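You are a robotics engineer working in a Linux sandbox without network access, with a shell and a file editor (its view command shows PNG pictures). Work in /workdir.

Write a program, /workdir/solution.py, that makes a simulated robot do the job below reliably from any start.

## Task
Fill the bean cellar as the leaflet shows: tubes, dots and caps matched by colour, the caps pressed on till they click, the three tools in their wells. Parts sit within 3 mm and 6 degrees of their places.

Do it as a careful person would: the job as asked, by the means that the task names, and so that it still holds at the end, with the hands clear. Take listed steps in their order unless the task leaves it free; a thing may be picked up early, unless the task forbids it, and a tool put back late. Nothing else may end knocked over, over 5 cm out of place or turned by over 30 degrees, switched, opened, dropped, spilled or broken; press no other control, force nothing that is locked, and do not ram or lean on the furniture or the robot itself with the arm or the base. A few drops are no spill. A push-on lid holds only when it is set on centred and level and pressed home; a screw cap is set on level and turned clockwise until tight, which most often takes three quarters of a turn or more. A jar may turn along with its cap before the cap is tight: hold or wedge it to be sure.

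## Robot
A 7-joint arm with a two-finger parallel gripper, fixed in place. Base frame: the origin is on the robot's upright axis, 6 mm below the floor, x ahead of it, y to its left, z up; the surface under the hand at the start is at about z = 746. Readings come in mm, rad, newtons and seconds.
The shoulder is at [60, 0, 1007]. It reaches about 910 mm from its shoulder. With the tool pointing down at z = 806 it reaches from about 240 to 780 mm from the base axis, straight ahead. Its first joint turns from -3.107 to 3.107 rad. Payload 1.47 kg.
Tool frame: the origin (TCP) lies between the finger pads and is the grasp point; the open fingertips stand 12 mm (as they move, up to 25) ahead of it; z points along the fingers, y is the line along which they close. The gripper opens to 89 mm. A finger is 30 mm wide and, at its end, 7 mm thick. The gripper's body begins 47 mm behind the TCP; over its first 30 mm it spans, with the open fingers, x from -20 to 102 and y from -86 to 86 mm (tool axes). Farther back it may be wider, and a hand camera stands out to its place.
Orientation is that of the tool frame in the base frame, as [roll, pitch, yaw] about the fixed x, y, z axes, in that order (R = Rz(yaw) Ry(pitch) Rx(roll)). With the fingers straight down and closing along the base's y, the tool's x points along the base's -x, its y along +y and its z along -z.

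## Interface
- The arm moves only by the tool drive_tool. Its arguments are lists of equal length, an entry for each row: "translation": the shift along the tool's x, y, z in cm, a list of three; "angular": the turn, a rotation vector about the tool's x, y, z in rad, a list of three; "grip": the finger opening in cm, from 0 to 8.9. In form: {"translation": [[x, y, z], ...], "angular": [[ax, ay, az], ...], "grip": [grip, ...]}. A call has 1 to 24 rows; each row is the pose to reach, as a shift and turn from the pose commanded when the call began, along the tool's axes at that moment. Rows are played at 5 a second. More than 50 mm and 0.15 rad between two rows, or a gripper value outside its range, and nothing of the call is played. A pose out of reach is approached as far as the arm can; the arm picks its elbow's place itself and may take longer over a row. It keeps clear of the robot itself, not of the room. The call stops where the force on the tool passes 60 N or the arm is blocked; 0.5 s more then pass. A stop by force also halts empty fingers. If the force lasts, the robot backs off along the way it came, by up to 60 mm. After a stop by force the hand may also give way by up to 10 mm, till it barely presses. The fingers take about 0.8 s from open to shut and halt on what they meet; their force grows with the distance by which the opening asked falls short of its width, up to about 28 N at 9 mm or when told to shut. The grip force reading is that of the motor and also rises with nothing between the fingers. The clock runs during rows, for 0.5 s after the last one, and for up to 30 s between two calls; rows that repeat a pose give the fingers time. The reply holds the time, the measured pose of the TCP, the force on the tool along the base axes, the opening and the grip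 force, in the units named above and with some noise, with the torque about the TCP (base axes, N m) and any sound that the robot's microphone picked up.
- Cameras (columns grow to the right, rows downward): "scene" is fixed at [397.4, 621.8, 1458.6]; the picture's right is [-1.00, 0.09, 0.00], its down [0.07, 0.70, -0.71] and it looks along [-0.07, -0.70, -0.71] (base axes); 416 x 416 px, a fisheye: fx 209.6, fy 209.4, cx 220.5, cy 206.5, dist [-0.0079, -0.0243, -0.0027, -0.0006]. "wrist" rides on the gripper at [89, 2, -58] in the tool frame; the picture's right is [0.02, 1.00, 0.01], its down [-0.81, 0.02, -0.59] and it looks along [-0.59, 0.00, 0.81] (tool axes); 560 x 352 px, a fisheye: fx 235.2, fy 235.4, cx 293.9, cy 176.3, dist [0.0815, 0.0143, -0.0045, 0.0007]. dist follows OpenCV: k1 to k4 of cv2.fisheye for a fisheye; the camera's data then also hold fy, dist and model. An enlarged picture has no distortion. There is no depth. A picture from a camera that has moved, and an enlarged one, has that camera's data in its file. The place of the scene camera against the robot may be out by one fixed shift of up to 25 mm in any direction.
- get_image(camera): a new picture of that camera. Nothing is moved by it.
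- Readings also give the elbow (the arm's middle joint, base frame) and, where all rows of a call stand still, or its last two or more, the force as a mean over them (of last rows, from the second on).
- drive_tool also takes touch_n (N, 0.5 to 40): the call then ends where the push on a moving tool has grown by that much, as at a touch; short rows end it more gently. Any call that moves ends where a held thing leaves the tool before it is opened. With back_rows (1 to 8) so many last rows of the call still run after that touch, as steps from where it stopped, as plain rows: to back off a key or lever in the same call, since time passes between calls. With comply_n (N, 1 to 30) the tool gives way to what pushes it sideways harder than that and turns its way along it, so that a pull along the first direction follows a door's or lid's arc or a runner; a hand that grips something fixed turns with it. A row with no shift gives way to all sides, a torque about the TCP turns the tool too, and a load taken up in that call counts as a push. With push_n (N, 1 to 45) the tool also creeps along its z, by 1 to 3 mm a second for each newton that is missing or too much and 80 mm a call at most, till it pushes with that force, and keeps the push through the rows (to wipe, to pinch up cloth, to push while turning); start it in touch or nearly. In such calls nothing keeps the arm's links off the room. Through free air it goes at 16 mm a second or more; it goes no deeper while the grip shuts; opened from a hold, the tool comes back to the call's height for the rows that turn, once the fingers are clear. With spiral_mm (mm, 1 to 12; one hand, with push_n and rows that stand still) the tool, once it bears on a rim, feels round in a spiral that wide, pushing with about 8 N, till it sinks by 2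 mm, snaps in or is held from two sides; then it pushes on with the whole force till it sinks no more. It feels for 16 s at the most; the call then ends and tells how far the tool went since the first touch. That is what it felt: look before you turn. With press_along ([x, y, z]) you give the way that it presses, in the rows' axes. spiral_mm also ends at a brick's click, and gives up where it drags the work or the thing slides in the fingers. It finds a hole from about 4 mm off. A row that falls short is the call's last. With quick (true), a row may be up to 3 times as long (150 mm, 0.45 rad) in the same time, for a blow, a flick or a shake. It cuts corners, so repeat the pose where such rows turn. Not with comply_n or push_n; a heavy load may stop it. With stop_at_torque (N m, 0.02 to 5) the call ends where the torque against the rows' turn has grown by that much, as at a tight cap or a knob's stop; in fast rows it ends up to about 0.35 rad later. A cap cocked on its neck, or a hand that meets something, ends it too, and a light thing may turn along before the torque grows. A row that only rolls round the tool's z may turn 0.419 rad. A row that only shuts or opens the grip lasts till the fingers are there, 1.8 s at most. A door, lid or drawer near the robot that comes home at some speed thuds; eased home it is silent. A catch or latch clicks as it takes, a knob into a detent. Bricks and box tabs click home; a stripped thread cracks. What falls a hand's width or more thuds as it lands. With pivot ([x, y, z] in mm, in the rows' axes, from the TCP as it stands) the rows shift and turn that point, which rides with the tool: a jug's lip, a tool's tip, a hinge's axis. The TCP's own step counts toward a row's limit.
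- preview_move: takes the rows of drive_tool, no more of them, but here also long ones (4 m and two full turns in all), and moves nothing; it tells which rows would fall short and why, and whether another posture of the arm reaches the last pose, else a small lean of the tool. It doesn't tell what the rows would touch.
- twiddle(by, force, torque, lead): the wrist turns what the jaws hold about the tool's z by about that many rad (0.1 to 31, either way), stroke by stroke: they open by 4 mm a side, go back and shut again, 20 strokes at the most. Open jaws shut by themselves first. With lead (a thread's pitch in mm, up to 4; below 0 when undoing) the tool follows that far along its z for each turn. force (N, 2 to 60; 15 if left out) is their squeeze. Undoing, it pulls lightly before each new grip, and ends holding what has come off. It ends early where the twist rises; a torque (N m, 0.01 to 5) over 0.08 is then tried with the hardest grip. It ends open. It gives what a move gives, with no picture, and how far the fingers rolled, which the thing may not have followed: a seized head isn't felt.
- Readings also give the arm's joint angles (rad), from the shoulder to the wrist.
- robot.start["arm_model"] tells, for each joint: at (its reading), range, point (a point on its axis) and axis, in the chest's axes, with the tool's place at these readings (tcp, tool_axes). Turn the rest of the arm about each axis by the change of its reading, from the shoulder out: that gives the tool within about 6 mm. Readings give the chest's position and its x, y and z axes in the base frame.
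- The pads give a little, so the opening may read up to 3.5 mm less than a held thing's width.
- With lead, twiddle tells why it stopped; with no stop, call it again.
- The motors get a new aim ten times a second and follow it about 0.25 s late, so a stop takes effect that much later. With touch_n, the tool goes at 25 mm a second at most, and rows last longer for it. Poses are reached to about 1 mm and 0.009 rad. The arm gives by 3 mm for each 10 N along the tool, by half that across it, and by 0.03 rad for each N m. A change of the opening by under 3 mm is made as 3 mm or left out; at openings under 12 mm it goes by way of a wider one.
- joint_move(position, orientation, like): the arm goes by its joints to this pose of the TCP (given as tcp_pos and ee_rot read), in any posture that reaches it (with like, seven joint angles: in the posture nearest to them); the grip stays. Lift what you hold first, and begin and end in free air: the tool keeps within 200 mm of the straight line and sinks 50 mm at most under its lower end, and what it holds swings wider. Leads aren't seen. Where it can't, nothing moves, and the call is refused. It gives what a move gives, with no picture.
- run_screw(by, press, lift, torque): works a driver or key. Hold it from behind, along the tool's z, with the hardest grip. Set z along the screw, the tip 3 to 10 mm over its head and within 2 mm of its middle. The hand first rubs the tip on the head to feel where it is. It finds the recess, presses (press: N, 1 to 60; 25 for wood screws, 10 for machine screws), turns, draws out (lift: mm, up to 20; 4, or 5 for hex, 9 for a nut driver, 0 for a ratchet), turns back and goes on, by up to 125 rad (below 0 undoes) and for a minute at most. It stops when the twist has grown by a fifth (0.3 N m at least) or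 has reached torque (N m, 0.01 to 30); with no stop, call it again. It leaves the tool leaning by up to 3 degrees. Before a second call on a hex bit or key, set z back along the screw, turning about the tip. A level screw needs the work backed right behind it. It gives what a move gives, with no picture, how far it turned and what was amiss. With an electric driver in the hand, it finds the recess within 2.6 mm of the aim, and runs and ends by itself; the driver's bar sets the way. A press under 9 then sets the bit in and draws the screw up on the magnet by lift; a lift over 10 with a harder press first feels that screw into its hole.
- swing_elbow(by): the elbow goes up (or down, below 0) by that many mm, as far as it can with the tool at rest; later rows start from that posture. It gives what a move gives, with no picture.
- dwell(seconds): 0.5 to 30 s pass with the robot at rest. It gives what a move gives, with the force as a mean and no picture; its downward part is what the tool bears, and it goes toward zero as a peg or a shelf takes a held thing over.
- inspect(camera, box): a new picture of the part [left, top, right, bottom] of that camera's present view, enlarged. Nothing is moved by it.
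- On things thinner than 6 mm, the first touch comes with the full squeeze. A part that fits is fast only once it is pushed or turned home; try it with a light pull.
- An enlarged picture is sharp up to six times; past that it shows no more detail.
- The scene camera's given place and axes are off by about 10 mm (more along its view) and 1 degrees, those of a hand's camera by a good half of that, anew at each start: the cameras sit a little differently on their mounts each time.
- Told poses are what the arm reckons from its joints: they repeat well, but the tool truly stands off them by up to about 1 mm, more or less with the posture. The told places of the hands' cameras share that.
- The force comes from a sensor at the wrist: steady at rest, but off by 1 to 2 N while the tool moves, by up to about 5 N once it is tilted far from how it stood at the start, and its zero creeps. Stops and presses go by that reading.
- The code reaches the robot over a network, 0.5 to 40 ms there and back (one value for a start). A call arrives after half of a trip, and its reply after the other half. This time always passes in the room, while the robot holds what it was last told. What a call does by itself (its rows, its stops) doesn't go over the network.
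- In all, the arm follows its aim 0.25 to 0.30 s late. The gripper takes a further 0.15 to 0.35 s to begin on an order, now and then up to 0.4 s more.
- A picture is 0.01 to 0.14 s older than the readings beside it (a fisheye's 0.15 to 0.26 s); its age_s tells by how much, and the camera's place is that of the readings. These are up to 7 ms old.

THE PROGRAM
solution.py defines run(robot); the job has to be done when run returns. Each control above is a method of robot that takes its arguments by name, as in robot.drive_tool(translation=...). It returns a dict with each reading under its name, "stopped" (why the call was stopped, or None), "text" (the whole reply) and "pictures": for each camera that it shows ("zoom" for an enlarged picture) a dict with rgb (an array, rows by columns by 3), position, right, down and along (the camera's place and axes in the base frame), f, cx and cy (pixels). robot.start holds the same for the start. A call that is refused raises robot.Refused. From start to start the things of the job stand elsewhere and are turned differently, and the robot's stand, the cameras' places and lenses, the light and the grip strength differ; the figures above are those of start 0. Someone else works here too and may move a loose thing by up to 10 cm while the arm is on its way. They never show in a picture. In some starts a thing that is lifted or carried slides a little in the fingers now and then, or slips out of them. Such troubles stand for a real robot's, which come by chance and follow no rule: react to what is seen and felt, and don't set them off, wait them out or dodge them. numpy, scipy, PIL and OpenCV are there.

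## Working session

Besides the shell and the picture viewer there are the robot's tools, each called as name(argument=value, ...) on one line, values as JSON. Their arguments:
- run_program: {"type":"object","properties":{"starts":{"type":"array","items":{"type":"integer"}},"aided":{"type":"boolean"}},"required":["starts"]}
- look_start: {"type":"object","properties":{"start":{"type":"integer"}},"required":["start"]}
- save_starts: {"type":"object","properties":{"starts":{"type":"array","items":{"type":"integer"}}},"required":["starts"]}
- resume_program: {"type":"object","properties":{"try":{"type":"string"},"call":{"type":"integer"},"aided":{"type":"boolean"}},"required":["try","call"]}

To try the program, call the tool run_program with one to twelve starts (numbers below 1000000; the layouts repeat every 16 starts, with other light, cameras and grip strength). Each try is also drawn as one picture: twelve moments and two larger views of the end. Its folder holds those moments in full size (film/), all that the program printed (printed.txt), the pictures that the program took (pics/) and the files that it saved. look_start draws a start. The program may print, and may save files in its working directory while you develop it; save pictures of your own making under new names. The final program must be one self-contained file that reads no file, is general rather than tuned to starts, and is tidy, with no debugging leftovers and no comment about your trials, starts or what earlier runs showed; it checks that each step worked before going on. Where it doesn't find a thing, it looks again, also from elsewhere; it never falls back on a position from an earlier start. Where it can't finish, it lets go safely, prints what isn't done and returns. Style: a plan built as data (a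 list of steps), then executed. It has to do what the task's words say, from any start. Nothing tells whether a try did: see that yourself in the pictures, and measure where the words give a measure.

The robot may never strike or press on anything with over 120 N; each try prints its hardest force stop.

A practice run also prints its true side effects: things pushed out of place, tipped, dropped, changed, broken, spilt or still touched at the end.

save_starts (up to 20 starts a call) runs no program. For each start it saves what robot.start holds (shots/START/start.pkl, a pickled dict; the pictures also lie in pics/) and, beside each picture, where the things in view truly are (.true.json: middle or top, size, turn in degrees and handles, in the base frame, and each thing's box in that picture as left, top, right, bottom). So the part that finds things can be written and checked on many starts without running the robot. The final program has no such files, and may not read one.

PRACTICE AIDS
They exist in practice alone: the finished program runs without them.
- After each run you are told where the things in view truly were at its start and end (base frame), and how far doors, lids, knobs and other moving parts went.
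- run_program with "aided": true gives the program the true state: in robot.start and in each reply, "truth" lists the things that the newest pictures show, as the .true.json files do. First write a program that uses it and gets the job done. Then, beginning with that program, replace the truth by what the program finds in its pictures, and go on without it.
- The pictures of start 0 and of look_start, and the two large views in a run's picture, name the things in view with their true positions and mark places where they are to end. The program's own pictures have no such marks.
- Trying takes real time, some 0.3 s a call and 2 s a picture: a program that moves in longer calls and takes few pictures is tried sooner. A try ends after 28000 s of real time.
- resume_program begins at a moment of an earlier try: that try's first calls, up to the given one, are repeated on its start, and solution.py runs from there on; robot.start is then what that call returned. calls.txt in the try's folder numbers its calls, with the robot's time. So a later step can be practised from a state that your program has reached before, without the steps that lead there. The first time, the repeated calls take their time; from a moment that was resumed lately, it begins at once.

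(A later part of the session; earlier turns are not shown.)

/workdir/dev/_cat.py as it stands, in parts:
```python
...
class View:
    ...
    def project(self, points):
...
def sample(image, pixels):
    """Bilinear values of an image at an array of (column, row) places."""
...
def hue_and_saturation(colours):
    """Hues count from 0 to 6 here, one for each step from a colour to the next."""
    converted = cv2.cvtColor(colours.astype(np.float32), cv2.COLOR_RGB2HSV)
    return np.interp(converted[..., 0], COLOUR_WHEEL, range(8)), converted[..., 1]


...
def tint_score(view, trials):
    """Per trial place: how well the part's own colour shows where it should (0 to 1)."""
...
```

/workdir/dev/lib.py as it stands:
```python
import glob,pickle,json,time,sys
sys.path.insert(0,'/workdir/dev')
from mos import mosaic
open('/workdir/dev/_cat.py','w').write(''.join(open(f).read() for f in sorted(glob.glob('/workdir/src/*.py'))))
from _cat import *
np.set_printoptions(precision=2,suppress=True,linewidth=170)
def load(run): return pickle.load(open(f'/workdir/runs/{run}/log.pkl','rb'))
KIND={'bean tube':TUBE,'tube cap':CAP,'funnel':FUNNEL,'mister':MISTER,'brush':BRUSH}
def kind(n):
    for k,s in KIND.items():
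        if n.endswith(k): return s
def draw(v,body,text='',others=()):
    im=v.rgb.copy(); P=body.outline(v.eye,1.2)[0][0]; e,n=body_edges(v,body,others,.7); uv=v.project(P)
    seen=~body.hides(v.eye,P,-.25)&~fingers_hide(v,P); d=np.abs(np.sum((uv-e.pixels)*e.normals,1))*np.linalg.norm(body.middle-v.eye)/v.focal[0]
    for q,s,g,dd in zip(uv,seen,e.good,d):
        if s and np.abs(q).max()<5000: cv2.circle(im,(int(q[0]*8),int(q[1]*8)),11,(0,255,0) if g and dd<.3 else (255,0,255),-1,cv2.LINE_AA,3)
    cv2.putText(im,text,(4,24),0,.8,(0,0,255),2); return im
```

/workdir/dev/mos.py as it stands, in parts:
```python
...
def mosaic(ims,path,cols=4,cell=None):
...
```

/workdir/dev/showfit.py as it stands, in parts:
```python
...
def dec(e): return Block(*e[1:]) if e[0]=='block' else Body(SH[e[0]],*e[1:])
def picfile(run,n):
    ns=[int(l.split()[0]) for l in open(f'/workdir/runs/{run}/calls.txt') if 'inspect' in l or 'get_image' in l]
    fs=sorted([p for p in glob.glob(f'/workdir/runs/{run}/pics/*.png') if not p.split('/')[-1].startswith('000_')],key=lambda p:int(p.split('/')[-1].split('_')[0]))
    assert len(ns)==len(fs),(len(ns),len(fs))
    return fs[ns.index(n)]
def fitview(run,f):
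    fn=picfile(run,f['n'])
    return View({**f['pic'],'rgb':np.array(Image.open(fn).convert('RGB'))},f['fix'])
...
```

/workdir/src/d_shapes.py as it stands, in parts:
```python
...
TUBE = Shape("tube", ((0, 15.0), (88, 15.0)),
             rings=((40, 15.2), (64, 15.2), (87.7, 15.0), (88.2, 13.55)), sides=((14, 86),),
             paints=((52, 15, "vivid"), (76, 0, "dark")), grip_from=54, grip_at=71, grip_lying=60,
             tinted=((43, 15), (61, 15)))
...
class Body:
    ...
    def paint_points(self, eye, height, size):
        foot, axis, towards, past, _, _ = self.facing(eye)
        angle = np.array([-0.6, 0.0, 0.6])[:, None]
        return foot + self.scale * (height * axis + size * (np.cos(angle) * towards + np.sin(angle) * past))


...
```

```bash
cd /workdir && awk '/PERFORM purple tube/,0' runs/012_start37/trace.txt | grep -v "   d [0-9]* \[" | cut -c1-200 | head -80; cat runs/012_start37/printed.txt | cut -c1-300
```

```text
[146 248s] PERFORM purple tube
[146 248s] grasp [-180.    0.   62.] az 62 open 45 room 122.6
[151 255s] measure reach_for tube 0.93 d [-0.1 -0.7  1.9] ax [-0.   0.1] mid [369.9 589.3 792.9] /0 T[371 589 793]/0
[152 257s]    d 5 t5 [370.2 589.3 873.9] F [0 0 0] w 45.2 T[371 589 793]/0
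[153 260s]    d 12 t5 [370.1 589.  828.6] F [0 0 0] w 45.2 T[371 589 793]/0
[154 260s] measure reach_for tube 0.85 d [-0.6  0.  -0.4] ax [0.  0.1] mid [369.5 589.6 793.4] /0 T[371 589 793]/0
[156 263s] TROUBLE carry there is no room for the hand at its place
[156 263s] PERFORM purple tube
[156 263s] TROUBLE carry there is no room for the hand at its place
[156 263s] SET_DOWN
[159 272s]    d 24 t3 [370.3 588.5 855.6] F [0 0 0] w 30.8 T[372 588 816]/0
[160 273s]    d 4 t3 [369.7 588.9 835.7] F [0 0 0] w 30.8 T[371 588 796]/0
[161 275s]    d 24 t2 [369.9 589.  833.1] F [0 0 0] w 30.8 stopped in row 6: TOUCH T[371 588 793]/0
[163 278s] PERFORM purple tube
[163 278s] SEEK purple tube
[171 288s] best [('0.51', [370, 589, 810], 177), ('0.46', [370, 588, 793], 2), ('0.19', [367, 582, 819], 16)] next 0.06
[175 298s] measure seek tube 0.84 d [ 1.1 -2.2 -0.4] ax [ 4.7 -4.7] mid [370.  588.2 810.7] /177 T[371 588 793]/0
[175 298s] measure seek tube 0.57 d [ 0.4 -2.1 -0.7] ax [ 2.9 -1. ] mid [369.7 587.2 793.1] /2 T[371 588 793]/0
[175 298s] grasp [-174.  -59.   57.] az 62 open 45 room 38.7
[179 304s] measure reach_for tube 0.00 d [-4.5 -4.5 -4.5] ax [ 0. -0.] mid [364.2 585.8 815.3] /177 T[371 588 793]/0
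[179 304s] TROUBLE reach_for it is no longer where it was
[179 304s] PERFORM purple tube
[179 304s] SEEK purple tube
[187 313s] best [('0.49', [370, 589, 811], 177), ('0.44', [370, 589, 794], 0), ('0.19', [366, 580, 820], 13)] next 0.05
[190 323s] measure seek tube 0.76 d [ 1.4 -2.7 -1. ] ax [ 5.  -4.6] mid [369.9 588.3 811.4] /177 T[371 588 793]/0
[190 323s] measure seek tube 0.61 d [ 0.  -1.8 -3. ] ax [ 4.  -5.4] mid [369.3 589.4 790.9] /3 T[371 588 793]/0
[190 323s] grasp [179. -61. 140.] az 62 open 45 room 74.9
[195 332s] measure reach_for tube 0.00 d [-4.5 -4.5 -4.5] ax [ 0. -0.] mid [364.9 584.4 815.9] /177 T[371 588 793]/0
[195 332s] TROUBLE reach_for it is no longer where it was
[195 332s] PERFORM purple tube
[195 332s] SEEK purple tube
[202 342s] best [('0.46', [369, 590, 807], 180), ('0.43', [370, 588, 793], 2), ('0.20', [362, 595, 788], 177)] next 0.05
[205 352s] measure seek tube 0.00 d [-1.5  4.5  4.5] ax [-5. -0.] mid [364.8 588.9 802.2] /175 T[371 588 793]/0
[205 352s] measure seek tube 0.75 d [ 1.  -1.6  3.3] ax [-0.   0.4] mid [370.3 588.1 793.3] /0 T[371 588 793]/0
[205 352s] grasp [-180.    0.  105.] az 62 open 45 room 125.1
[209 358s] measure reach_for tube 0.91 d [-0.3  0.4 -0.5] ax [-0.1 -0.1] mid [370.  588.7 793.3] /0 T[371 588 793]/0
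[210 360s]    d 5 t5 [370.4 589.2 875.1] F [0 0 0] w 45.6 T[371 588 793]/0
[211 363s]    d 12 t5 [370.2 589.5 828.9] F [0 0 0] w 45.6 T[371 588 793]/0
[212 363s] measure reach_for tube 0.90 d [-0.1 -0.3 -0.6] ax [-0.1 -0.1] mid [370.  588.7 793.2] /0 T[371 588 793]/0
[214 366s] TROUBLE carry there is no room for the hand at its place
[214 366s] SET_DOWN
[217 375s]    d 24 t3 [369.9 589.4 856.1] F [0 0 0] w 30.8 T[371 589 816]/0
[218 376s]    d 4 t3 [370.2 589.9 837.5] F [0 0 0] w 30.8 T[371 589 797]/0
[219 378s]    d 24 t2 [369.8 590.1 833.2] F [0 0 0] w 30.8 stopped in row 8: TOUCH T[371 589 793]/0
[221 382s] PERFORM purple tube
[221 382s] SEEK purple tube
[229 392s] best [('0.50', [370, 590, 811], 178), ('0.45', [370, 589, 793], 2), ('0.19', [366, 580, 821], 13)] next 0.06
[232 402s] measure seek tube 0.69 d [ 0.2  0.4 -2.4] ax [ 0.3 -1.5] mid [370.4 588.9 813. ] /179 T[371 589 793]/0
[232 402s] measure seek tube 0.61 d [ 0.  -1.5 -0.4] ax [-0.1 -1.5] mid [370.5 588.5 793.4] /1 T[371 589 793]/0
[232 402s] grasp [179. -58. -23.] az 62 open 45 room 93.8
[236 410s] measure reach_for tube 0.36 d [ 6.3 -4.8  0.1] ax [4.9 5. ] mid [368.9 597.  812.5] /172 T[371 589 793]/0
[236 410s] TROUBLE reach_for it is no longer where it was
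[236 410s] PERFORM purple tube
[236 410s] SEEK purple tube
[243 420s] best [('0.49', [370, 590, 809], 178), ('0.44', [370, 589, 792], 2), ('nan', [369, 586, 795], 158)] next 0.05
[246 432s] measure seek tube 0.67 d [ 0.1  0.5 -3.2] ax [ 0.3 -1.5] mid [370.2 589.  812.3] /179 T[371 589 793]/0
[246 432s] measure seek tube 0.62 d [-0.1 -1.6  0.5] ax [-0.1 -1.5] mid [370.3 588.6 792.9] /1 T[371 589 793]/0
[246 432s] grasp [-179.   24.  157.] az 62 open 45 room 106.0
[250 440s] measure reach_for tube 0.92 d [ 0.7 -1.4  1.3] ax [ 0.5 -0.6] mid [369.9 590.2 811. ] /180 T[371 589 793]/0
[251 441s]    d 3 t5 [368.3 591.2 897.5] F [ 0  0 -1] w 45.6 T[371 589 793]/0
[252 444s]    d 10 t5 [369.1 590.9 858. ] F [0 0 0] w 45.6 T[371 589 793]/0
[253 444s] measure reach_for tube 0.93 d [ 0.3 -0.3  0.7] ax [ 0.2 -0.1] mid [369.6 590.1 810.3] /180 T[371 589 793]/0
[255 447s] LAY_DOWN purple tube
[255 447s] SET_DOWN
[259 461s]    d 24 t3 [321.4 583.5 852.9] F [0 0 0] w 31.2 T[387 591 851]/90
[260 464s]    d 13 t3 [322.1 583.3 789. ] F [0 0 0] w 31.2 T[387 591 787]/90
[261 467s]    d 24 t2 [322.  583.5 782.7] F [0 0 0] w 31.2 stopped in row 10: TOUCH T[387 591 781]/90
[262 467s] MOVED purple bean tube [387.0, 591.0, 781.0] [387.0, 592.0, 774.0] 90 tcp was [322.  583.5 782.7]
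[263 470s] PERFORM purple tube
[263 470s] SEEK purple tube
[272 481s] best [('0.31', [386, 594, 773], 88), ('0.27', [368, 591, 778], 101), ('0.18', [364, 592, 787], 88)] next 0.00
[276 492s] measure seek tube 0.94 d [-0.2 -5.3 -0.3] ax [-3.1 -7.3] mid [386.5 592.5 774.4] /91 T[387 592 774]/90
[276 492s] measure seek tube 0.80 d [-1.5 -0.3 -0.6] ax [-0.9  7.5] mid [369.4 590.2 774.7] /91 T[387 592 774]/90
[276 492s] grasp [-180.    0. -173.] az 58 open 45 room 85.2
[281 502s] measure reach_for tube 0.90 d [0.1 0.6 0.5] ax [ 1.3 -0.1] mid [385.9 593.1 773.9] /90 T[387 592 774]/90
[282 506s]    d 15 t5 [369.3 590.9 824.2] F [0 0 0] w 44.8 T[387 592 774]/90
[283 506s] measure reach_for tube 0.90 d [ 0.2 -0.  -0.1] ax [-0.1  0.1] mid [386.  593.  774.2] /90 T[387 592 774]/90
[284 508s]    d 10 t5 [370.4 591.  787.6] F [0 0 0] w 44.8 T[387 592 774]/90
[285 508s] measure reach_for tube 0.93 d [-0.1  0.   0.2] ax [ 0.  -0.1] mid [385.9 593.1 774.1] /90 T[387 592 774]/90
[287 512s] TROUBLE carry there is no room for the hand at its place
purple tube, attempt 1: there is no room for the hand at its place
purple tube, attempt 2: there is no room for the hand at its place
solution.py:570: RuntimeWarning: invalid value encountered in divide
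  return np.sum(agree * seen * view.shows(pixels), 1) / seen.sum(1)
purple tube, attempt 3: it is no longer where it was
purple tube, attempt 4: it is no longer where it was
purple tube, attempt 5: there is no room for the hand at its place
purple tube, attempt 6: it is no longer where it was
purple tube, attempt 8: there is no room for the hand at its place
Not done: purple tube, red cap, orange cap, yellow cap, green cap, blue cap, purple cap, funnel, mister, brush
missed taps 1 snaps [] real 880 cpu 77 156:! ; 156:! ; 179:! ; 195:! ; 214:! ; 236:! ; 287:!
```

```bash
cd /workdir; grep "calibrate\|best" runs/012_start40/trace.txt | head -8 | cut -c1-260; awk '/PERFORM blue tube/,0' runs/012_start40/trace.txt | grep -v "   [dj] [0-9]* \(t[0-9.]* \)\?\[" | cut -c1-200 | head -90
```

```text
[15 29s] calibrate 7 [ -6.7  -0.  -12.5] [-0.2 -0.1 -0. ] Block(top=array([ 461.4, -302.4,  780.4]), yaw=np.float64(2.4679673055114426), scale=np.float64(0.9322345568473571)) 0.1598932587132708
[15 29s] calibrate 7 [ -6.7  -0.  -12.5] [-0.2 -0.1 -0. ] Block(top=array([ 461.4, -302.4,  780.4]), yaw=np.float64(2.467996955184254), scale=np.float64(0.9322085038428639)) 0.16317442738145582
[30 53s] best [('0.76', [359, -485, 768], 0), ('0.74', [312, -489, 768], 0), ('0.69', [383, -533, 768], 0), ('0.63', [392, -605, 768], 0), ('0.53', [320, -635, 768], 0), ('0.44', [301, -572, 768], 0)] next 0.26
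[30 53s] best [('0.65', [464, -544, 774], 0)] next 0.18
[30 53s] best [('0.57', [539, -1, 787], 0), ('0.50', [476, 61, 787], 0), ('0.46', [473, -59, 787], 0), ('0.44', [596, -158, 787], 0), ('0.34', [541, 60, 787], 0), ('0.17', [383, -48, 787], 0)] next 0.17
[30 53s] best [('0.17', [883, -84, 780], 0)] next 0.15
[30 53s] best [('0.55', [382, -41, 785], 0)] next 0.24
[134 226s] best [('0.56', [474, 0, 791], 0), ('0.55', [474, 1, 801], 180), ('0.29', [474, -12, 809], 2)] next 0.20
[121 208s] PERFORM blue tube
[121 208s] grasp [180.  -0. -69.] az -8 open 42 room 10.3
[126 215s] measure reach_for tube 0.12 d [-5.4 -4.   6.4] ax [0.2 0.1] mid [377.3 -51.7 793. ] /0 T[473   0 789]/0
[126 215s] TROUBLE reach_for it is no longer where it was
[126 215s] PERFORM blue tube
[126 215s] SEEK blue tube
[134 226s] best [('0.56', [474, 0, 791], 0), ('0.55', [474, 1, 801], 180), ('0.29', [474, -12, 809], 2)] next 0.20
[137 236s] measure seek tube 0.45 d [-1.4  0.  -2.4] ax [-0.  -0.1] mid [472.9   0.  788.9] /0 T[473   0 789]/0
[137 236s] measure seek tube 0.40 d [4.  4.6 3.9] ax [4.9 5. ] mid [471.8  -1.9 802.2] /173 T[473   0 789]/0
[141 241s] measure seek tube 0.40 d [-4.7 -3.  -4.9] ax [-5.3 -4.7] mid [472.5  -1.4 805.9] /173 T[473   0 789]/0
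[141 241s] measure seek tube 0.37 d [-0.7 -0.5 -5.3] ax [-0.2  0.2] mid [472.9   0.4 781.1] /0 T[473   0 789]/0
[144 244s] measure seek tube 0.26 d [-1.2  4.7 -2. ] ax [ 5.  -4.4] mid [470.9  -5.4 807.6] /8 T[473   0 789]/0
[144 244s] measure seek tube 0.00 d [ 3.  -4.5 -4.5] ax [0. 5.] mid [477.3  -6.2 828.8] /177 T[473   0 789]/0
[158 266s] best [('0.54', [475, 0, 805], 177), ('0.41', [473, 2, 786], 2), ('0.35', [461, 5, 778], 178)] next 0.31
[160 298s] measure seek tube 0.00 d [-4.5  1.5 -4.5] ax [ 0. -0.] mid [474.5   5.  809.3] /177 T[473   0 789]/0
[160 298s] measure seek tube 0.42 d [-1.6 -2.9 -9.3] ax [4.1 1.4] mid [470.8  -4.2 781.1] /7 T[473   0 789]/0
[164 303s] measure seek tube 0.42 d [-1.2 -2.5 -4.2] ax [1.  5.8] mid [471.4  -2.8 781.7] /7 T[473   0 789]/0
[164 303s] measure seek tube 0.53 d [ 2.8 -4.6 -1.6] ax [3.  0.1] mid [472.5  -2.5 802.3] /175 T[473   0 789]/0
[164 303s] grasp [-176.  -52.   22.] az -0 open 42 room 14.6
[169 310s] measure reach_for tube 0.32 d [  0.4   4.5 -12.6] ax [-0.6  4.3] mid [473.1   0.1 814.8] /174 T[473   0 789]/0
[169 310s] TROUBLE reach_for it is no longer where it was
[169 310s] PERFORM blue tube
[169 310s] SEEK blue tube
[179 321s] best [('0.45', [473, 0, 801], 178), ('0.39', [473, 1, 786], 2), ('0.18', [475, 9, 814], 16)] next 0.08
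[183 332s] measure seek tube 0.00 d [1.5 0.  0. ] ax [0. 5.] mid [475.    2.  801.3] /177 T[473   0 789]/0
[183 332s] measure seek tube 0.32 d [-0.8  0.6 -4.3] ax [5. 5.] mid [470.5  -1.  782.3] /6 T[473   0 789]/0
[187 336s] measure seek tube 0.43 d [ 0.2 -0.9 -4.4] ax [4.7 0.6] mid [470.8  -0.6 782.2] /5 T[473   0 789]/0
[187 336s] measure seek tube 0.00 d [ 3.  -4.5 -4.5] ax [ 0. -0.] mid [475.7   5.9 805.7] /178 T[473   0 789]/0
[190 340s] measure seek tube 0.20 d [ 1.6 -4.  -7.9] ax [6.1 6.3] mid [473.4   0.6 808.4] /24 T[473   0 789]/0
[190 340s] measure seek tube 0.40 d [1.7 5.  6. ] ax [-6.7 -3. ] mid [476.2   3.9 824.3] /167 T[473   0 789]/0
[204 362s] best [('0.53', [474, 0, 804], 180), ('0.40', [474, 2, 786], 0), ('0.34', [461, 4, 780], 180)] next 0.20
[207 396s] measure seek tube 0.47 d [ 2.5  3.9 -0.5] ax [-0.   4.9] mid [472.5  -2.  804. ] /175 T[473   0 789]/0
[207 396s] measure seek tube 0.45 d [-1.1 -0.5  0.2] ax [-0.  -0.1] mid [473.1   0.1 788.9] /0 T[473   0 789]/0
[211 400s] measure seek tube 0.31 d [-0.7 -1.4 -2.9] ax [ 0.  -0.2] mid [472.7   0.7 782.7] /0 T[473   0 789]/0
[211 400s] measure seek tube 0.00 d [ 4.5 -4.5 -4.5] ax [ 5. -0.] mid [478.   -0.3 805. ] /175 T[473   0 789]/0
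[215 405s] measure seek tube 0.17 d [ 4.5 -5.1  5.4] ax [1.9 5.3] mid [468.6   0.6 774.9] /174 T[473   0 789]/0
[215 405s] measure seek tube 0.23 d [ 6.5 -5.4  4.6] ax [-0.1 -0.2] mid [467.7  -1.  770.1] /0 T[473   0 789]/0
[230 428s] best [('0.56', [474, 1, 801], 177), ('0.38', [474, 1, 786], 4), ('0.30', [473, 16, 817], 18)] next 0.23
[233 462s] measure seek tube 0.33 d [-3.6 -4.6 -5.9] ax [-5.2 -4.5] mid [471.6  -0.6 807.2] /173 T[473   0 789]/0
[233 462s] measure seek tube 0.32 d [-1.4 -0.6 -1.1] ax [1.  3.5] mid [471.3  -0.3 785.5] /4 T[473   0 789]/0
[237 467s] measure seek tube 0.31 d [-0.5  1.2 -1.9] ax [-0.9  5.2] mid [473.4   0.3 784.5] /1 T[473   0 789]/0
[237 467s] measure seek tube 0.48 d [-0.5  1.9  0.9] ax [-0.2  4.7] mid [473.1   0.3 800.3] /180 T[473   0 789]/0
[240 470s] measure seek tube 0.29 d [ 4.4  4.1 -2.7] ax [ 0.  -4.8] mid [477.5  20.8 812.2] /13 T[473   0 789]/0
[240 470s] measure seek tube 0.27 d [2.5 1.9 0.4] ax [ 0.2 -5.6] mid [475.1  15.6 831.9] /167 T[473   0 789]/0
[240 470s] TROUBLE seek it was not found
[240 470s] PERFORM blue tube
[240 470s] SEEK blue tube
[247 479s] best [('0.36', [473, 1, 803], 173), ('0.32', [473, 1, 788], 2), ('0.22', [473, 10, 820], 176)] next 0.20
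[251 491s] measure seek tube 0.37 d [-0.7  3.1  0.9] ax [-0.8  6.3] mid [473.1   0.6 802.4] /179 T[473   0 789]/0
[251 491s] measure seek tube 0.46 d [-0.6  0.7 -0. ] ax [0.3 6.1] mid [472.7   0.7 788.5] /1 T[473   0 789]/0
[255 496s] measure seek tube 0.46 d [-0.8 -0.3 -6. ] ax [4.5 4.5] mid [470.6  -1.  781.9] /5 T[473   0 789]/0
[255 496s] measure seek tube 0.00 d [ 1.5 -1.5 -4.5] ax [0. 5.] mid [474.9   4.1 807.3] /177 T[473   0 789]/0
[258 499s] measure seek tube 0.29 d [ 3.4  6.3 21.2] ax [ 6.2 -6.4] mid [474.1   2.5 798.3] /167 T[473   0 789]/0
[258 499s] measure seek tube 0.33 d [-0.1 -7.3 -8.5] ax [0.4 5.6] mid [473.1   1.9 796.5] /1 T[473   0 789]/0
[272 522s] best [('0.55', [474, 1, 803], 178), ('0.42', [473, 1, 787], 2), ('0.31', [461, -42, 809], 93)] next 0.15
[275 555s] measure seek tube 0.00 d [ 1.5 -4.5  1.5] ax [ 0. -0.] mid [475.    5.4 801.2] /178 T[473   0 789]/0
[275 555s] measure seek tube 0.38 d [-0.8 -0.7 -4.3] ax [4.7 0.8] mid [470.6  -0.7 783.8] /5 T[473   0 789]/0
[279 559s] measure seek tube 0.43 d [-0.7 -0.4 -9.5] ax [3.8 1. ] mid [470.5  -0.1 777.8] /6 T[473   0 789]/0
[279 559s] measure seek tube 0.00 d [ 4.5 -4.5 -4.5] ax [ 0. -5.] mid [469.6  -1.6 806.7] /174 T[473   0 789]/0
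[282 563s] measure seek tube 0.14 d [-2.2  0.1  5.2] ax [-6.5  1.4] mid [463.7 -37.4 808.5] /92 T[473   0 789]/0
[282 563s] measure seek tube 0.11 d [ 6.1  5.3 -5.2] ax [5.4 2.6] mid [470.  -23.8 812.6] /82 T[473   0 789]/0
[296 585s] best [('0.38', [473, 2, 787], 4), ('nan', [476, -7, 798], 167), ('0.26', [473, 17, 816], 0)] next 0.18
[299 619s] measure seek tube 0.33 d [ -1.  -3. -11.] ax [4.6 5.5] mid [470.   -2.6 775.9] /5 T[473   0 789]/0
[299 619s] measure seek tube 0.45 d [-0.1  2.3  0.2] ax [0.5 5.1] mid [472.7   0.7 801.7] /179 T[473   0 789]/0
[302 623s] measure seek tube 0.19 d [ 4.8 -6.1  1.1] ax [0.1 0.1] mid [478.2  10.9 817.3] /0 T[473   0 789]/0
[302 623s] measure seek tube 0.00 d [ 4.5 -4.5 -4.5] ax [ 5. -0.] mid [478.   14.7 835.5] /175 T[473   0 789]/0
[302 623s] TROUBLE seek it was not found
[302 623s] PERFORM blue tube
[302 623s] SEEK blue tube
[310 632s] best [('0.35', [474, 1, 803], 177), ('0.33', [472, -8, 787], 173), ('0.31', [473, 2, 787], 3)] next 0.11
[313 642s] measure seek tube 0.00 d [-3.  -4.5  0. ] ax [-5. -0.] mid [469.6   0.6 802.9] /176 T[473   0 789]/0
[313 642s] measure seek tube 0.47 d [-1.6 -0.3 -4.6] ax [2.  4.2] mid [470.8   0.  783.4] /5 T[473   0 789]/0
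[317 646s] measure seek tube 0.35 d [ 0.8 -1.5 10.2] ax [5.9 5.1] mid [473.   -2.9 777.5] /176 T[473   0 789]/0
[317 646s] measure seek tube 0.26 d [-0.6  7.   0.1] ax [5.9 5.5] mid [469.   -1.8 773.3] /4 T[473   0 789]/0
[321 651s] measure seek tube 0.48 d [-1.1 -1.  -1.4] ax [-1.3  0.5] mid [472.3   0.8 785.7] /2 T[473   0 789]/0
[321 651s] measure seek tube 0.00 d [-1.5 -4.5 -4.5] ax [-5. -0.] mid [469.2   1.9 806.6] /176 T[473   0 789]/0
[336 674s] best [('0.55', [475, 1, 803], 180), ('0.42', [474, 2, 786], 0), ('0.36', [461, 5, 777], 178)] next 0.32
[339 707s] measure seek tube 0.40 d [  1.2   3.9 -13.5] ax [0.8 5. ] mid [473.3   0.4 816.2] /175 T[473   0 789]/0
[339 707s] measure seek tube 0.40 d [-2.  -1.   3.4] ax [-0.3  0. ] mid [473.2   0.3 791.3] /0 T[473   0 789]/0
[343 712s] measure seek tube 0.41 d [-1.5 -2.  -5.9] ax [-0.2  0.1] mid [472.8  -0.  780.5] /0 T[473   0 789]/0
[343 712s] measure seek tube 0.46 d [4.3 4.8 3.5] ax [0.3 4.5] mid [471.5  -2.1 797.8] /176 T[473   0 789]/0
[347 716s] measure seek tube 0.00 d [ 1.5 -4.5 -4.5] ax [ 0. -0.] mid [462.    9.9 781.6] /178 T[473   0 789]/0
[347 716s] measure seek tube 0.24 d [ 4.4 -4.6  3.8] ax [0.2 5.3] mid [464.9  -2.1 766.7] /8 T[473   0 789]/0
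[362 740s] best [('0.35', [473, 1, 789], 3), ('nan', [477, -19, 821], 167), ('nan', [474, -14, 784], 167)] next 0.26
[365 774s] measure seek tube 0.35 d [-1.5 -0.   0.3] ax [-1.8  1.3] mid [472.6   0.6 789.6] /1 T[473   0 789]/0
[365 774s] measure seek tube 0.00 d [-1.5 -4.5 -4.5] ax [-5. -0.] mid [469.6   1.1 808.8] /176 T[473   0 789]/0
[365 774s] TROUBLE seek it was not found
[365 774s] PERFORM blue tube
[365 774s] SEEK blue tube
[374 784s] best [('0.41', [473, 1, 803], 180), ('0.36', [473, 0, 787], 2), ('0.33', [471, -13, 774], 173)] next 0.00
```

```bash
cd /workdir && python3 - <<'E'
import sys; sys.path.insert(0,'dev')
from showfit import *
run='012_start40'
sc=pickle.load(open(f'runs/{run}/scans.pkl','rb'))[0]
print(sc['hue'])
fits=pickle.load(open(f'runs/{run}/fits.pkl','rb'))
ims=[np.array(Image.open(picfile(run,p['n'])).convert('RGB')) for p in sc['pics'][3:7]]
for n in (137,207):
    f=max([f for f in fits if f['n']==n and f['fit'][3][2]>0],key=lambda f:f['share']); v=fitview(run,f); B=dec(f['fit'])
    print(B.hue,tint_score(v,B)); pts=np.concatenate([B.paint_points(v.eye,*s) for s in TUBE.tinted],1); c=sample(v.rgb,v.project(pts)); print(c,hue_and_saturation(c))
    ims.append(draw(v,B,'%.2f'%f['share']))
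mosaic(ims,'/tmp/m.png',3,420)
E
```

```text
{'red': 0, 'orange': 1, 'yellow': 2, 'green': 3, 'blue': 4, 'purple': 5}
3.9865709940592446 [0.18]
[[[56 45 39]
  [55 54 79]
  [54 40 28]
  [49 40 35]
  [76 69 77]
  [67 50 38]]] (array([[1.01, 4.48, 1.27, 1.02, 5.27, 1.15]]), array([[0.3 , 0.32, 0.48, 0.29, 0.1 , 0.43]], dtype=float32))
3.9865709940592446 [0.21]
[[[63 51 41]
  [66 66 92]
  [73 56 47]
  [68 57 47]
  [83 78 85]
  [78 57 43]]] (array([[1.25, 4.43, 0.99, 1.3 , 5.16, 1.12]]), array([[0.35, 0.28, 0.36, 0.31, 0.08, 0.45]], dtype=float32))
```

View /tmp/m.png

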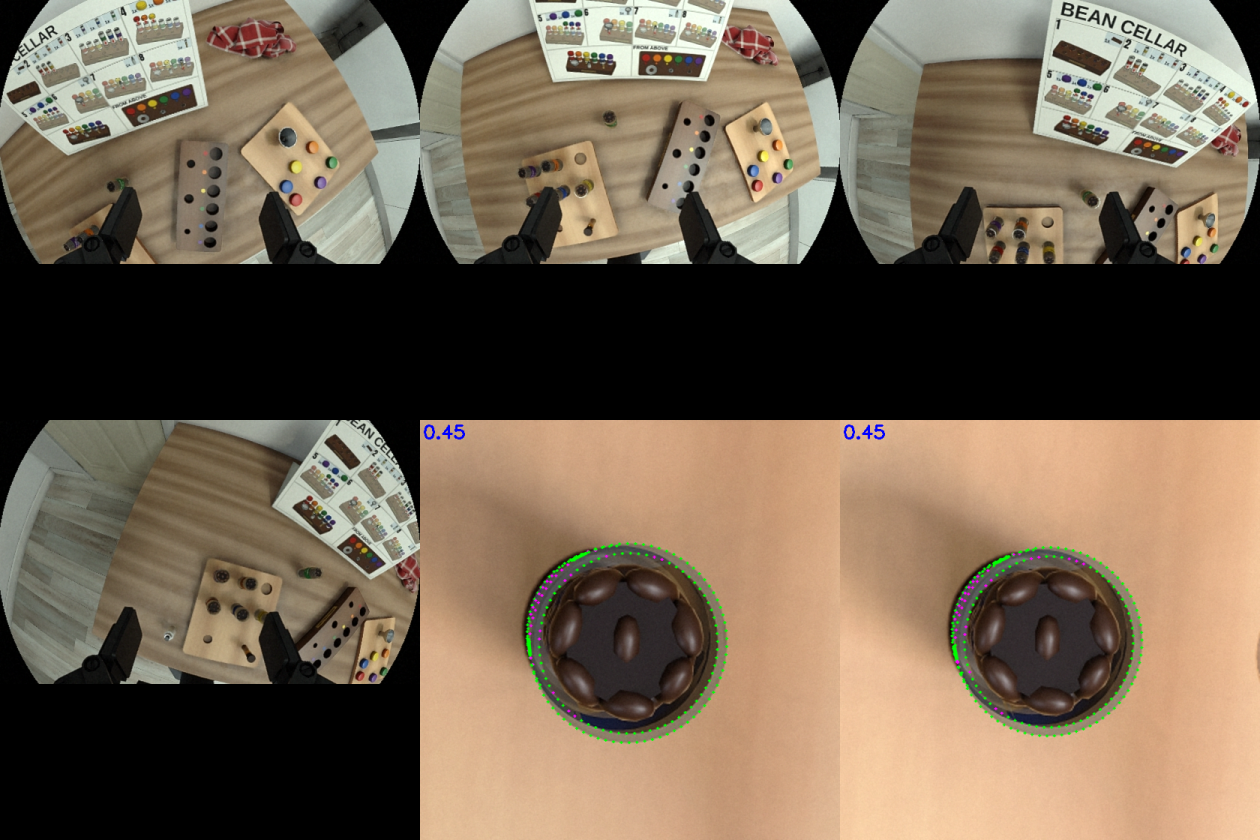

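```bash
cd /workdir && awk '/PERFORM orange cap/,0' runs/012_start41/trace.txt | cut -c1-190 | head -64; awk '/PERFORM orange cap/,0' runs/012_start40/trace.txt | grep "measure\|TROUB" | cut -c1-190 | head -12
```

```text
[205 356s] PERFORM orange cap
[205 356s] grasp [-180.    0.   82.] az 82 open 51 room 17.1
[206 357s]    d 2 [339.2 378.7 964.1] F [0 0 0] w 0.0 T[133 521 760]/0
[207 359s]    d 1 [339.4 378.7 964.6] F [0 0 0] w 50.9 T[133 521 760]/0
[208 363s]    d 18 [133.5 522.5 965.1] F [0 0 0] w 50.9 T[133 521 760]/0
[209 364s]    d 5 [133.2 523.2 879.4] F [0 0 0] w 50.9 T[133 521 760]/0
[210 364s] measure reach_for cap 0.95 d [ 0.6 -2.   0.5] ax [ 0.  -0.1] mid [133.4 520.7 760.3] /0 T[133 521 760]/0
[211 369s]    d 18 t5 [133.5 521.  804. ] F [0 0 0] w 50.9 T[133 521 760]/0
[212 369s] measure reach_for cap 0.96 d [-0.2  0.2  0.1] ax [-0.  -0.1] mid [133.2 520.9 760.4] /0 T[133 521 760]/0
[213 372s]    d 8 t5 [133.2 521.  778.2] F [0 0 0] w 50.9 T[133 521 760]/0
[214 372s] measure reach_for cap 0.99 d [ 0.1 -0.1 -0.4] ax [ 0.  -0.1] mid [133.2 520.7 759.9] /0 T[133 521 760]/0
[215 374s]    d 2 [133.2 521.1 778.3] F [0 0 0] w 37.2 T[133 521 760]/0
[216 375s]    d 3 [133.2 521.3 798.7] F [0 0 0] w 37.2 T[133 521 781]/0
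[217 376s]    d 6 [133.1 520.3 964.4] F [0 0 0] w 37.2 T[133 520 946]/0
[218 380s]    d 13 [373.8 347.7 964.4] F [0 0 0] w 37.2 T[374 348 946]/0
[219 380s] measure gauge_held cap 0.99 d [-0.8 -0.4 -0.4] ax [0.2 0.1] mid [374.6 347.4 946. ] /0 T[374 348 946]/0
[219 380s] held [-0.2  0.4 27.3] -0.2 mid [374.3 347.8 946.3] T[374 348 946]/0
[220 380s] block True [405.8 279.  775.8] -42.95
[221 382s]    d 3 [374.2 348.3 892. ] F [0 0 0] w 37.2 T[374 348 874]/0
[222 383s]    d 6 t5 [374.2 348.1 873.3] F [0 0 0] w 37.2 T[374 348 855]/0
[222 383s] ENTER orange cap
[223 383s] measure gauge_held cap 0.99 d [-0.6  0.3 -0.2] ax [ 0.4 -0. ] mid [374.9 347.5 855. ] /0 T[374 348 855]/0
[223 383s] held [-0.6  0.1 27.4] -0.0 mid [374.7 347.7 855.2] T[374 348 855]/0
[223 383s] measure line_up tube 0.38 d [0.2 0.6 2.5] ax [0. 0.] mid [374.7 348.2 794.8] /0 T[374 348 855]/0
[223 383s] TROUBLE line_up its tube is not in place
[223 383s] SET_DOWN
[224 386s]    d 4 [374.4 347.9 965.5] F [0 0 0] w 36.9 T[374 348 948]/1
[225 389s]    d 13 [132.6 520.9 964.1] F [0 0 0] w 36.9 T[132 521 946]/0
[226 394s]    d 24 t3 [133.4 520.8 845.1] F [0 0 0] w 36.9 T[133 521 827]/0
[227 397s]    d 12 t3 [133.  521.2 786.3] F [0 0 0] w 36.9 T[133 521 768]/0
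[228 400s]    d 24 t2 [132.8 521.2 777.8] F [0 0 0] w 36.9 stopped in row 11: TOUCH T[133 521 760]/0
[229 401s]    d 2 [132.8 521.2 777.8] F [0 0 0] w 47.1 T[133 521 760]/0
[230 404s]    d 10 [133.3 521.2 895. ] F [0 0 0] w 47.1 T[133 521 760]/0
[230 404s] PERFORM orange tube
[230 404s] SEEK orange tube
[231 405s]    d 3 [133.1 521.  964.1] F [0 0 0] w 47.1 T[374 348 792]/0
[232 406s]    d 1 [133.1 521.3 964.1] F [0 0 0] w 47.1 T[374 348 792]/0
[233 408s]    d 10 [251.5 469.  964.2] F [0 0 0] w 47.1 T[374 348 792]/0
[235 409s]    d 1 [251.5 469.1 964.2] F [0 0 0] w 47.1 T[374 348 792]/0
[236 412s]    d 9 [115.7 392.  964.1] F [0 0 0] w 47.1 T[374 348 792]/0
[238 413s]    d 1 [115.8 392.2 964.3] F [0 0 0] w 47.1 T[374 348 792]/0
[239 415s]    d 9 [  6.  503.5 964.6] F [0 0 0] w 47.1 T[374 348 792]/0
[240 415s] best [('0.37', [311, 406, 763], 124), ('0.35', [299, 414, 779], 129), ('0.28', [288, 389, 769], 108)] next 0.18
[241 426s]    d 14 [268.3 352.2 964.3] F [0 0 0] w 47.1 T[374 348 792]/0
[242 427s]    d 4 [267.9 351.8 927.7] F [0 0 0] w 47.1 T[374 348 792]/0
[243 427s] measure seek tube 0.22 d [-2.8 -0.2  2.3] ax [ 2.9 -4.7] mid [315.1 407.3 765.6] /127 T[374 348 792]/0
[243 427s] measure seek tube 0.07 d [ 4.9  2.  -1.8] ax [1.9 4.8] mid [328.  404.6 756.6] /55 T[374 348 792]/0
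[244 430s]    d 2 [267.8 352.3 964.7] F [0 0 0] w 47.1 T[374 348 792]/0
[245 431s]    d 6 [258.3 359.6 964.4] F [0 0 0] w 47.1 T[374 348 792]/0
[246 432s]    d 3 [258.4 358.7 944.4] F [0 0 0] w 47.1 T[374 348 792]/0
[247 432s] measure seek tube 0.00 d [-0.8 -2.8  0.6] ax [-6.9 -5.2] mid [298.5 414.5 776.8] /123 T[374 348 792]/0
[247 432s] measure seek tube 0.18 d [ 2.3 -1.7  5.8] ax [1.8 4.9] mid [308.1 408.6 774.5] /51 T[374 348 792]/0
[248 435s]    d 1 [258.8 358.7 964.7] F [0 0 0] w 47.1 T[374 348 792]/0
[249 436s]    d 6 [246.6 334.7 964.5] F [0 0 0] w 47.1 T[374 348 792]/0
[250 438s]    d 4 [246.3 334.  934.4] F [0 0 0] w 47.1 T[374 348 792]/0
[251 438s] measure seek tube 0.18 d [-8.6  4.7 -4.7] ax [-4.2 12.1] mid [285.3 389.7 776.5] /110 T[374 348 792]/0
[251 438s] measure seek tube 0.19 d [2.4 0.8 2.8] ax [11.2 -8. ] mid [295.7 399.7 765.2] /67 T[374 348 792]/0
[252 440s]    d 2 [246.  334.5 964.5] F [0 0 0] w 47.1 T[374 348 792]/0
[253 444s]    d 18 [ 496.7  -53.1 1049.7] F [0 0 0] w 47.1 T[374 348 792]/0
[255 447s]    d 11 [ 650.6  107.2 1049.2] F [0 0 0] w 47.1 T[374 348 792]/0
[257 450s]    d 11 [ 459.8  182.2 1049. ] F [0 0 0] w 47.1 T[374 348 792]/0
[259 452s]    d 10 [ 496.   351.9 1049.5] F [0 0 0] w 47.1 T[374 348 792]/0
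[261 455s]    d 10 [ 305.5  364.9 1049.4] F [0 0 0] w 47.1 T[374 348 792]/0
[263 458s]    d 11 [ 261.   565.1 1049.4] F [0 0 0] w 47.1 T[374 348 792]/0
[564 1138s] measure reach_for cap 0.98 d [-0.9 -0.9 -0.4] ax [-0.  0.] mid [ 391.3 -605.9  767.1] /0 T[ 392 -606  767]/0
[566 1142s] measure reach_for cap 0.99 d [-0.1 -0.1 -0.3] ax [-0.   0.1] mid [ 391.1 -605.8  766.2] /0 T[ 392 -606  767]/0
[568 1145s] measure reach_for cap 0.99 d [ 0.2 -0.1  0. ] ax [-0.  0.] mid [ 391.4 -606.1  766.5] /0 T[ 392 -606  767]/0
[573 1152s] measure gauge_held cap 0.99 d [-0.3  0.2 -0.3] ax [0. 0.] mid [ 494.8 -362.4  953.4] /0 T[ 495 -363  954]/0
[577 1156s] measure gauge_held cap 0.97 d [-0.5 -0.2  0.2] ax [ 0.2 -0. ] mid [ 495.3 -361.8  853.5] /0 T[ 496 -362  854]/0
[577 1156s] measure line_up tube 0.71 d [-2.   2.4 15.4] ax [-0.1 -0.1] mid [ 492.4 -359.4  810.7] /0 T[ 496 -362  854]/0
[577 1156s] TROUBLE line_up its tube is not in place
[589 1183s] measure reach_for tube 0.59 d [-1.9  1.8  0.5] ax [0.  0.2] mid [ 490.4 -357.7  811.2] /0 T[ 495 -362  796]/0
[592 1188s] measure reach_for tube 0.41 d [-5.6  6.8 -0.5] ax [0. 0.] mid [ 484.8 -350.8  810.7] /0 T[ 495 -362  796]/0
[592 1188s] TROUBLE reach_for it is no longer where it was
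[604 1208s] measure seek tube 0.94 d [-0.6  0.6  5.4] ax [ 0.1 -2.5] mid [ 494.3 -361.7  795.5] /0 T[ 495 -362  796]/0
[604 1208s] measure seek tube 0.86 d [-0.8 -1.8 13.2] ax [3.8 3.8] mid [ 492.4 -360.1  791.6] /173 T[ 495 -362  796]/0
```

```bash
cd /workdir && python3 dev/showfit.py 012_start41:223,223r 012_start40:577,577r,589,592 012_start35:$(grep "measure line_up" runs/012_start35/trace.txt | sed 's/\[\([0-9]*\) .*/\1/' | sed -n '2p;4p' | paste -sd,); grep -h "measure line_up" runs/01[12]*/trace.txt | cut -c1-100 | sed 's/.*tube //' | tr '\n' ';' | cut -c1-2500
```

```text
0.87 d [ 0.5 -0.6 -0.7] ax [ 0.2 -0.1] mid [432.1 390.  801.3] /0 T[;0.85 d [-0.   0.6 -0.7] ax [ 0.  -0.2] mid [470.9 368.2 801.3] /0 T[;0.89 d [0.4 0.4 0.3] ax [-0.1 -0.1] mid [471.4 367.9 802.3] /0 T[472;0.89 d [ 0.4 -0.4  1.5] ax [-0.2  0.1] mid [510.2 343.5 803.4] /0 T[;0.96 d [-0.  -0.1  0.5] ax [-0.1 -0.1] mid [509.7 343.9 802.5] /0 T[;0.76 d [ 0.4  0.  -0.8] ax [ 0.1 -0.1] mid [549.1 320.8 801.1] /0 T[;0.72 d [ 0.5 -0.1 -0. ] ax [-0.1 -0.1] mid [549.2 320.6 801.9] /0 T[;0.70 d [1.  0.5 2. ] ax [-0.2 -0.1] mid [589.  297.8 803.9] /0 T[588;0.72 d [1.1 0.5 0.2] ax [-0.1 -0.2] mid [589.  297.8 802.1] /0 T[589;0.85 d [ 0.2 -0.5  0.7] ax [-0.1  0.1] mid [627.3 273.7 802.7] /0 T[;0.96 d [ 0.3 -0.6  0.4] ax [-0.  0.] mid [627.3 273.6 802.3] /0 T[62;0.93 d [-0.1 -1.  -0.4] ax [0.2 0. ] mid [369.6 232.3 791.9] /0 T[37;0.78 d [-0.6  0.  -0.6] ax [ 0.1 -0.2] mid [413.8 230.4 791.7] /0 T[;0.80 d [-0.2 -0.   0.3] ax [-0.  -0.2] mid [414.3 230.3 792.6] /0 T[;0.86 d [-1.4  0.3 -1.9] ax [0.  0.1] mid [457.7 227.9 790.4] /0 T[46;0.76 d [-0.7  0.2 -0.9] ax [-0.   0.1] mid [458.3 227.8 791.4] /0 T[;0.71 d [-1.2 -0.1 -1.7] ax [-0.1 -0.1] mid [502.9 224.5 790.6] /0 T[;0.67 d [-1.3  0.  -1.9] ax [-0.  -0.1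] mid [502.8 224.6 790.4] /0 T[;0.65 d [-0.5 -0.2 -1.6] ax [-0. -0.] mid [547.9 221.7 790.8] /0 T[55;0.69 d [ 1.  -0.   0.5] ax [-0.  -0.1] mid [549.5 221.8 792.8] /0 T[;0.84 d [0.5 0.  0. ] ax [ 0.1 -0.1] mid [593.6 219.1 792.4] /0 T[595;0.94 d [0.  0.6 0.1] ax [0.1 0.1] mid [365.3 -64.1 802.4] /0 T[366 -;0.89 d [-0.5 -0.  -1.6] ax [-0.1  0. ] mid [411.3 -77.1 800.7] /0 T[;0.94 d [-1.5  0.3 -0.9] ax [ 0. -0.] mid [456.2 -89.  801.4] /0 T[45;0.87 d [ 0.5 -0.1  0.1] ax [ 0. -0.] mid [ 504.2 -101.5  802.4] /0 T;0.87 d [ 0.6 -0.3 -0.2] ax [ 0.  -0.1] mid [ 550.  -113.8  802.1] /0;0.91 d [-0.5 -0.6  0.1] ax [ 0. -0.] mid [ 594.8 -126.6  802.4] /0 T;0.94 d [ 0.2 -0.5  0.1] ax [ 0.1 -0. ] mid [ 527.3 -388.6  795.4] /;0.71 d [-2.   2.4 15.4] ax [-0.1 -0.1] mid [ 492.4 -359.4  810.7] /;0.96 d [-0.2 -0.7 -0.3] ax [ 0.  -0.1] mid [339.7 379.  792. ] /0 T[;0.38 d [0.2 0.6 2.5] ax [0. 0.] mid [374.7 348.2 794.8] /0 T[374 348;0.58 d [ 2.2 -2.1 10.7] ax [0.1 0.1] mid [376.7 345.5 803. ] /0 T[37;
```

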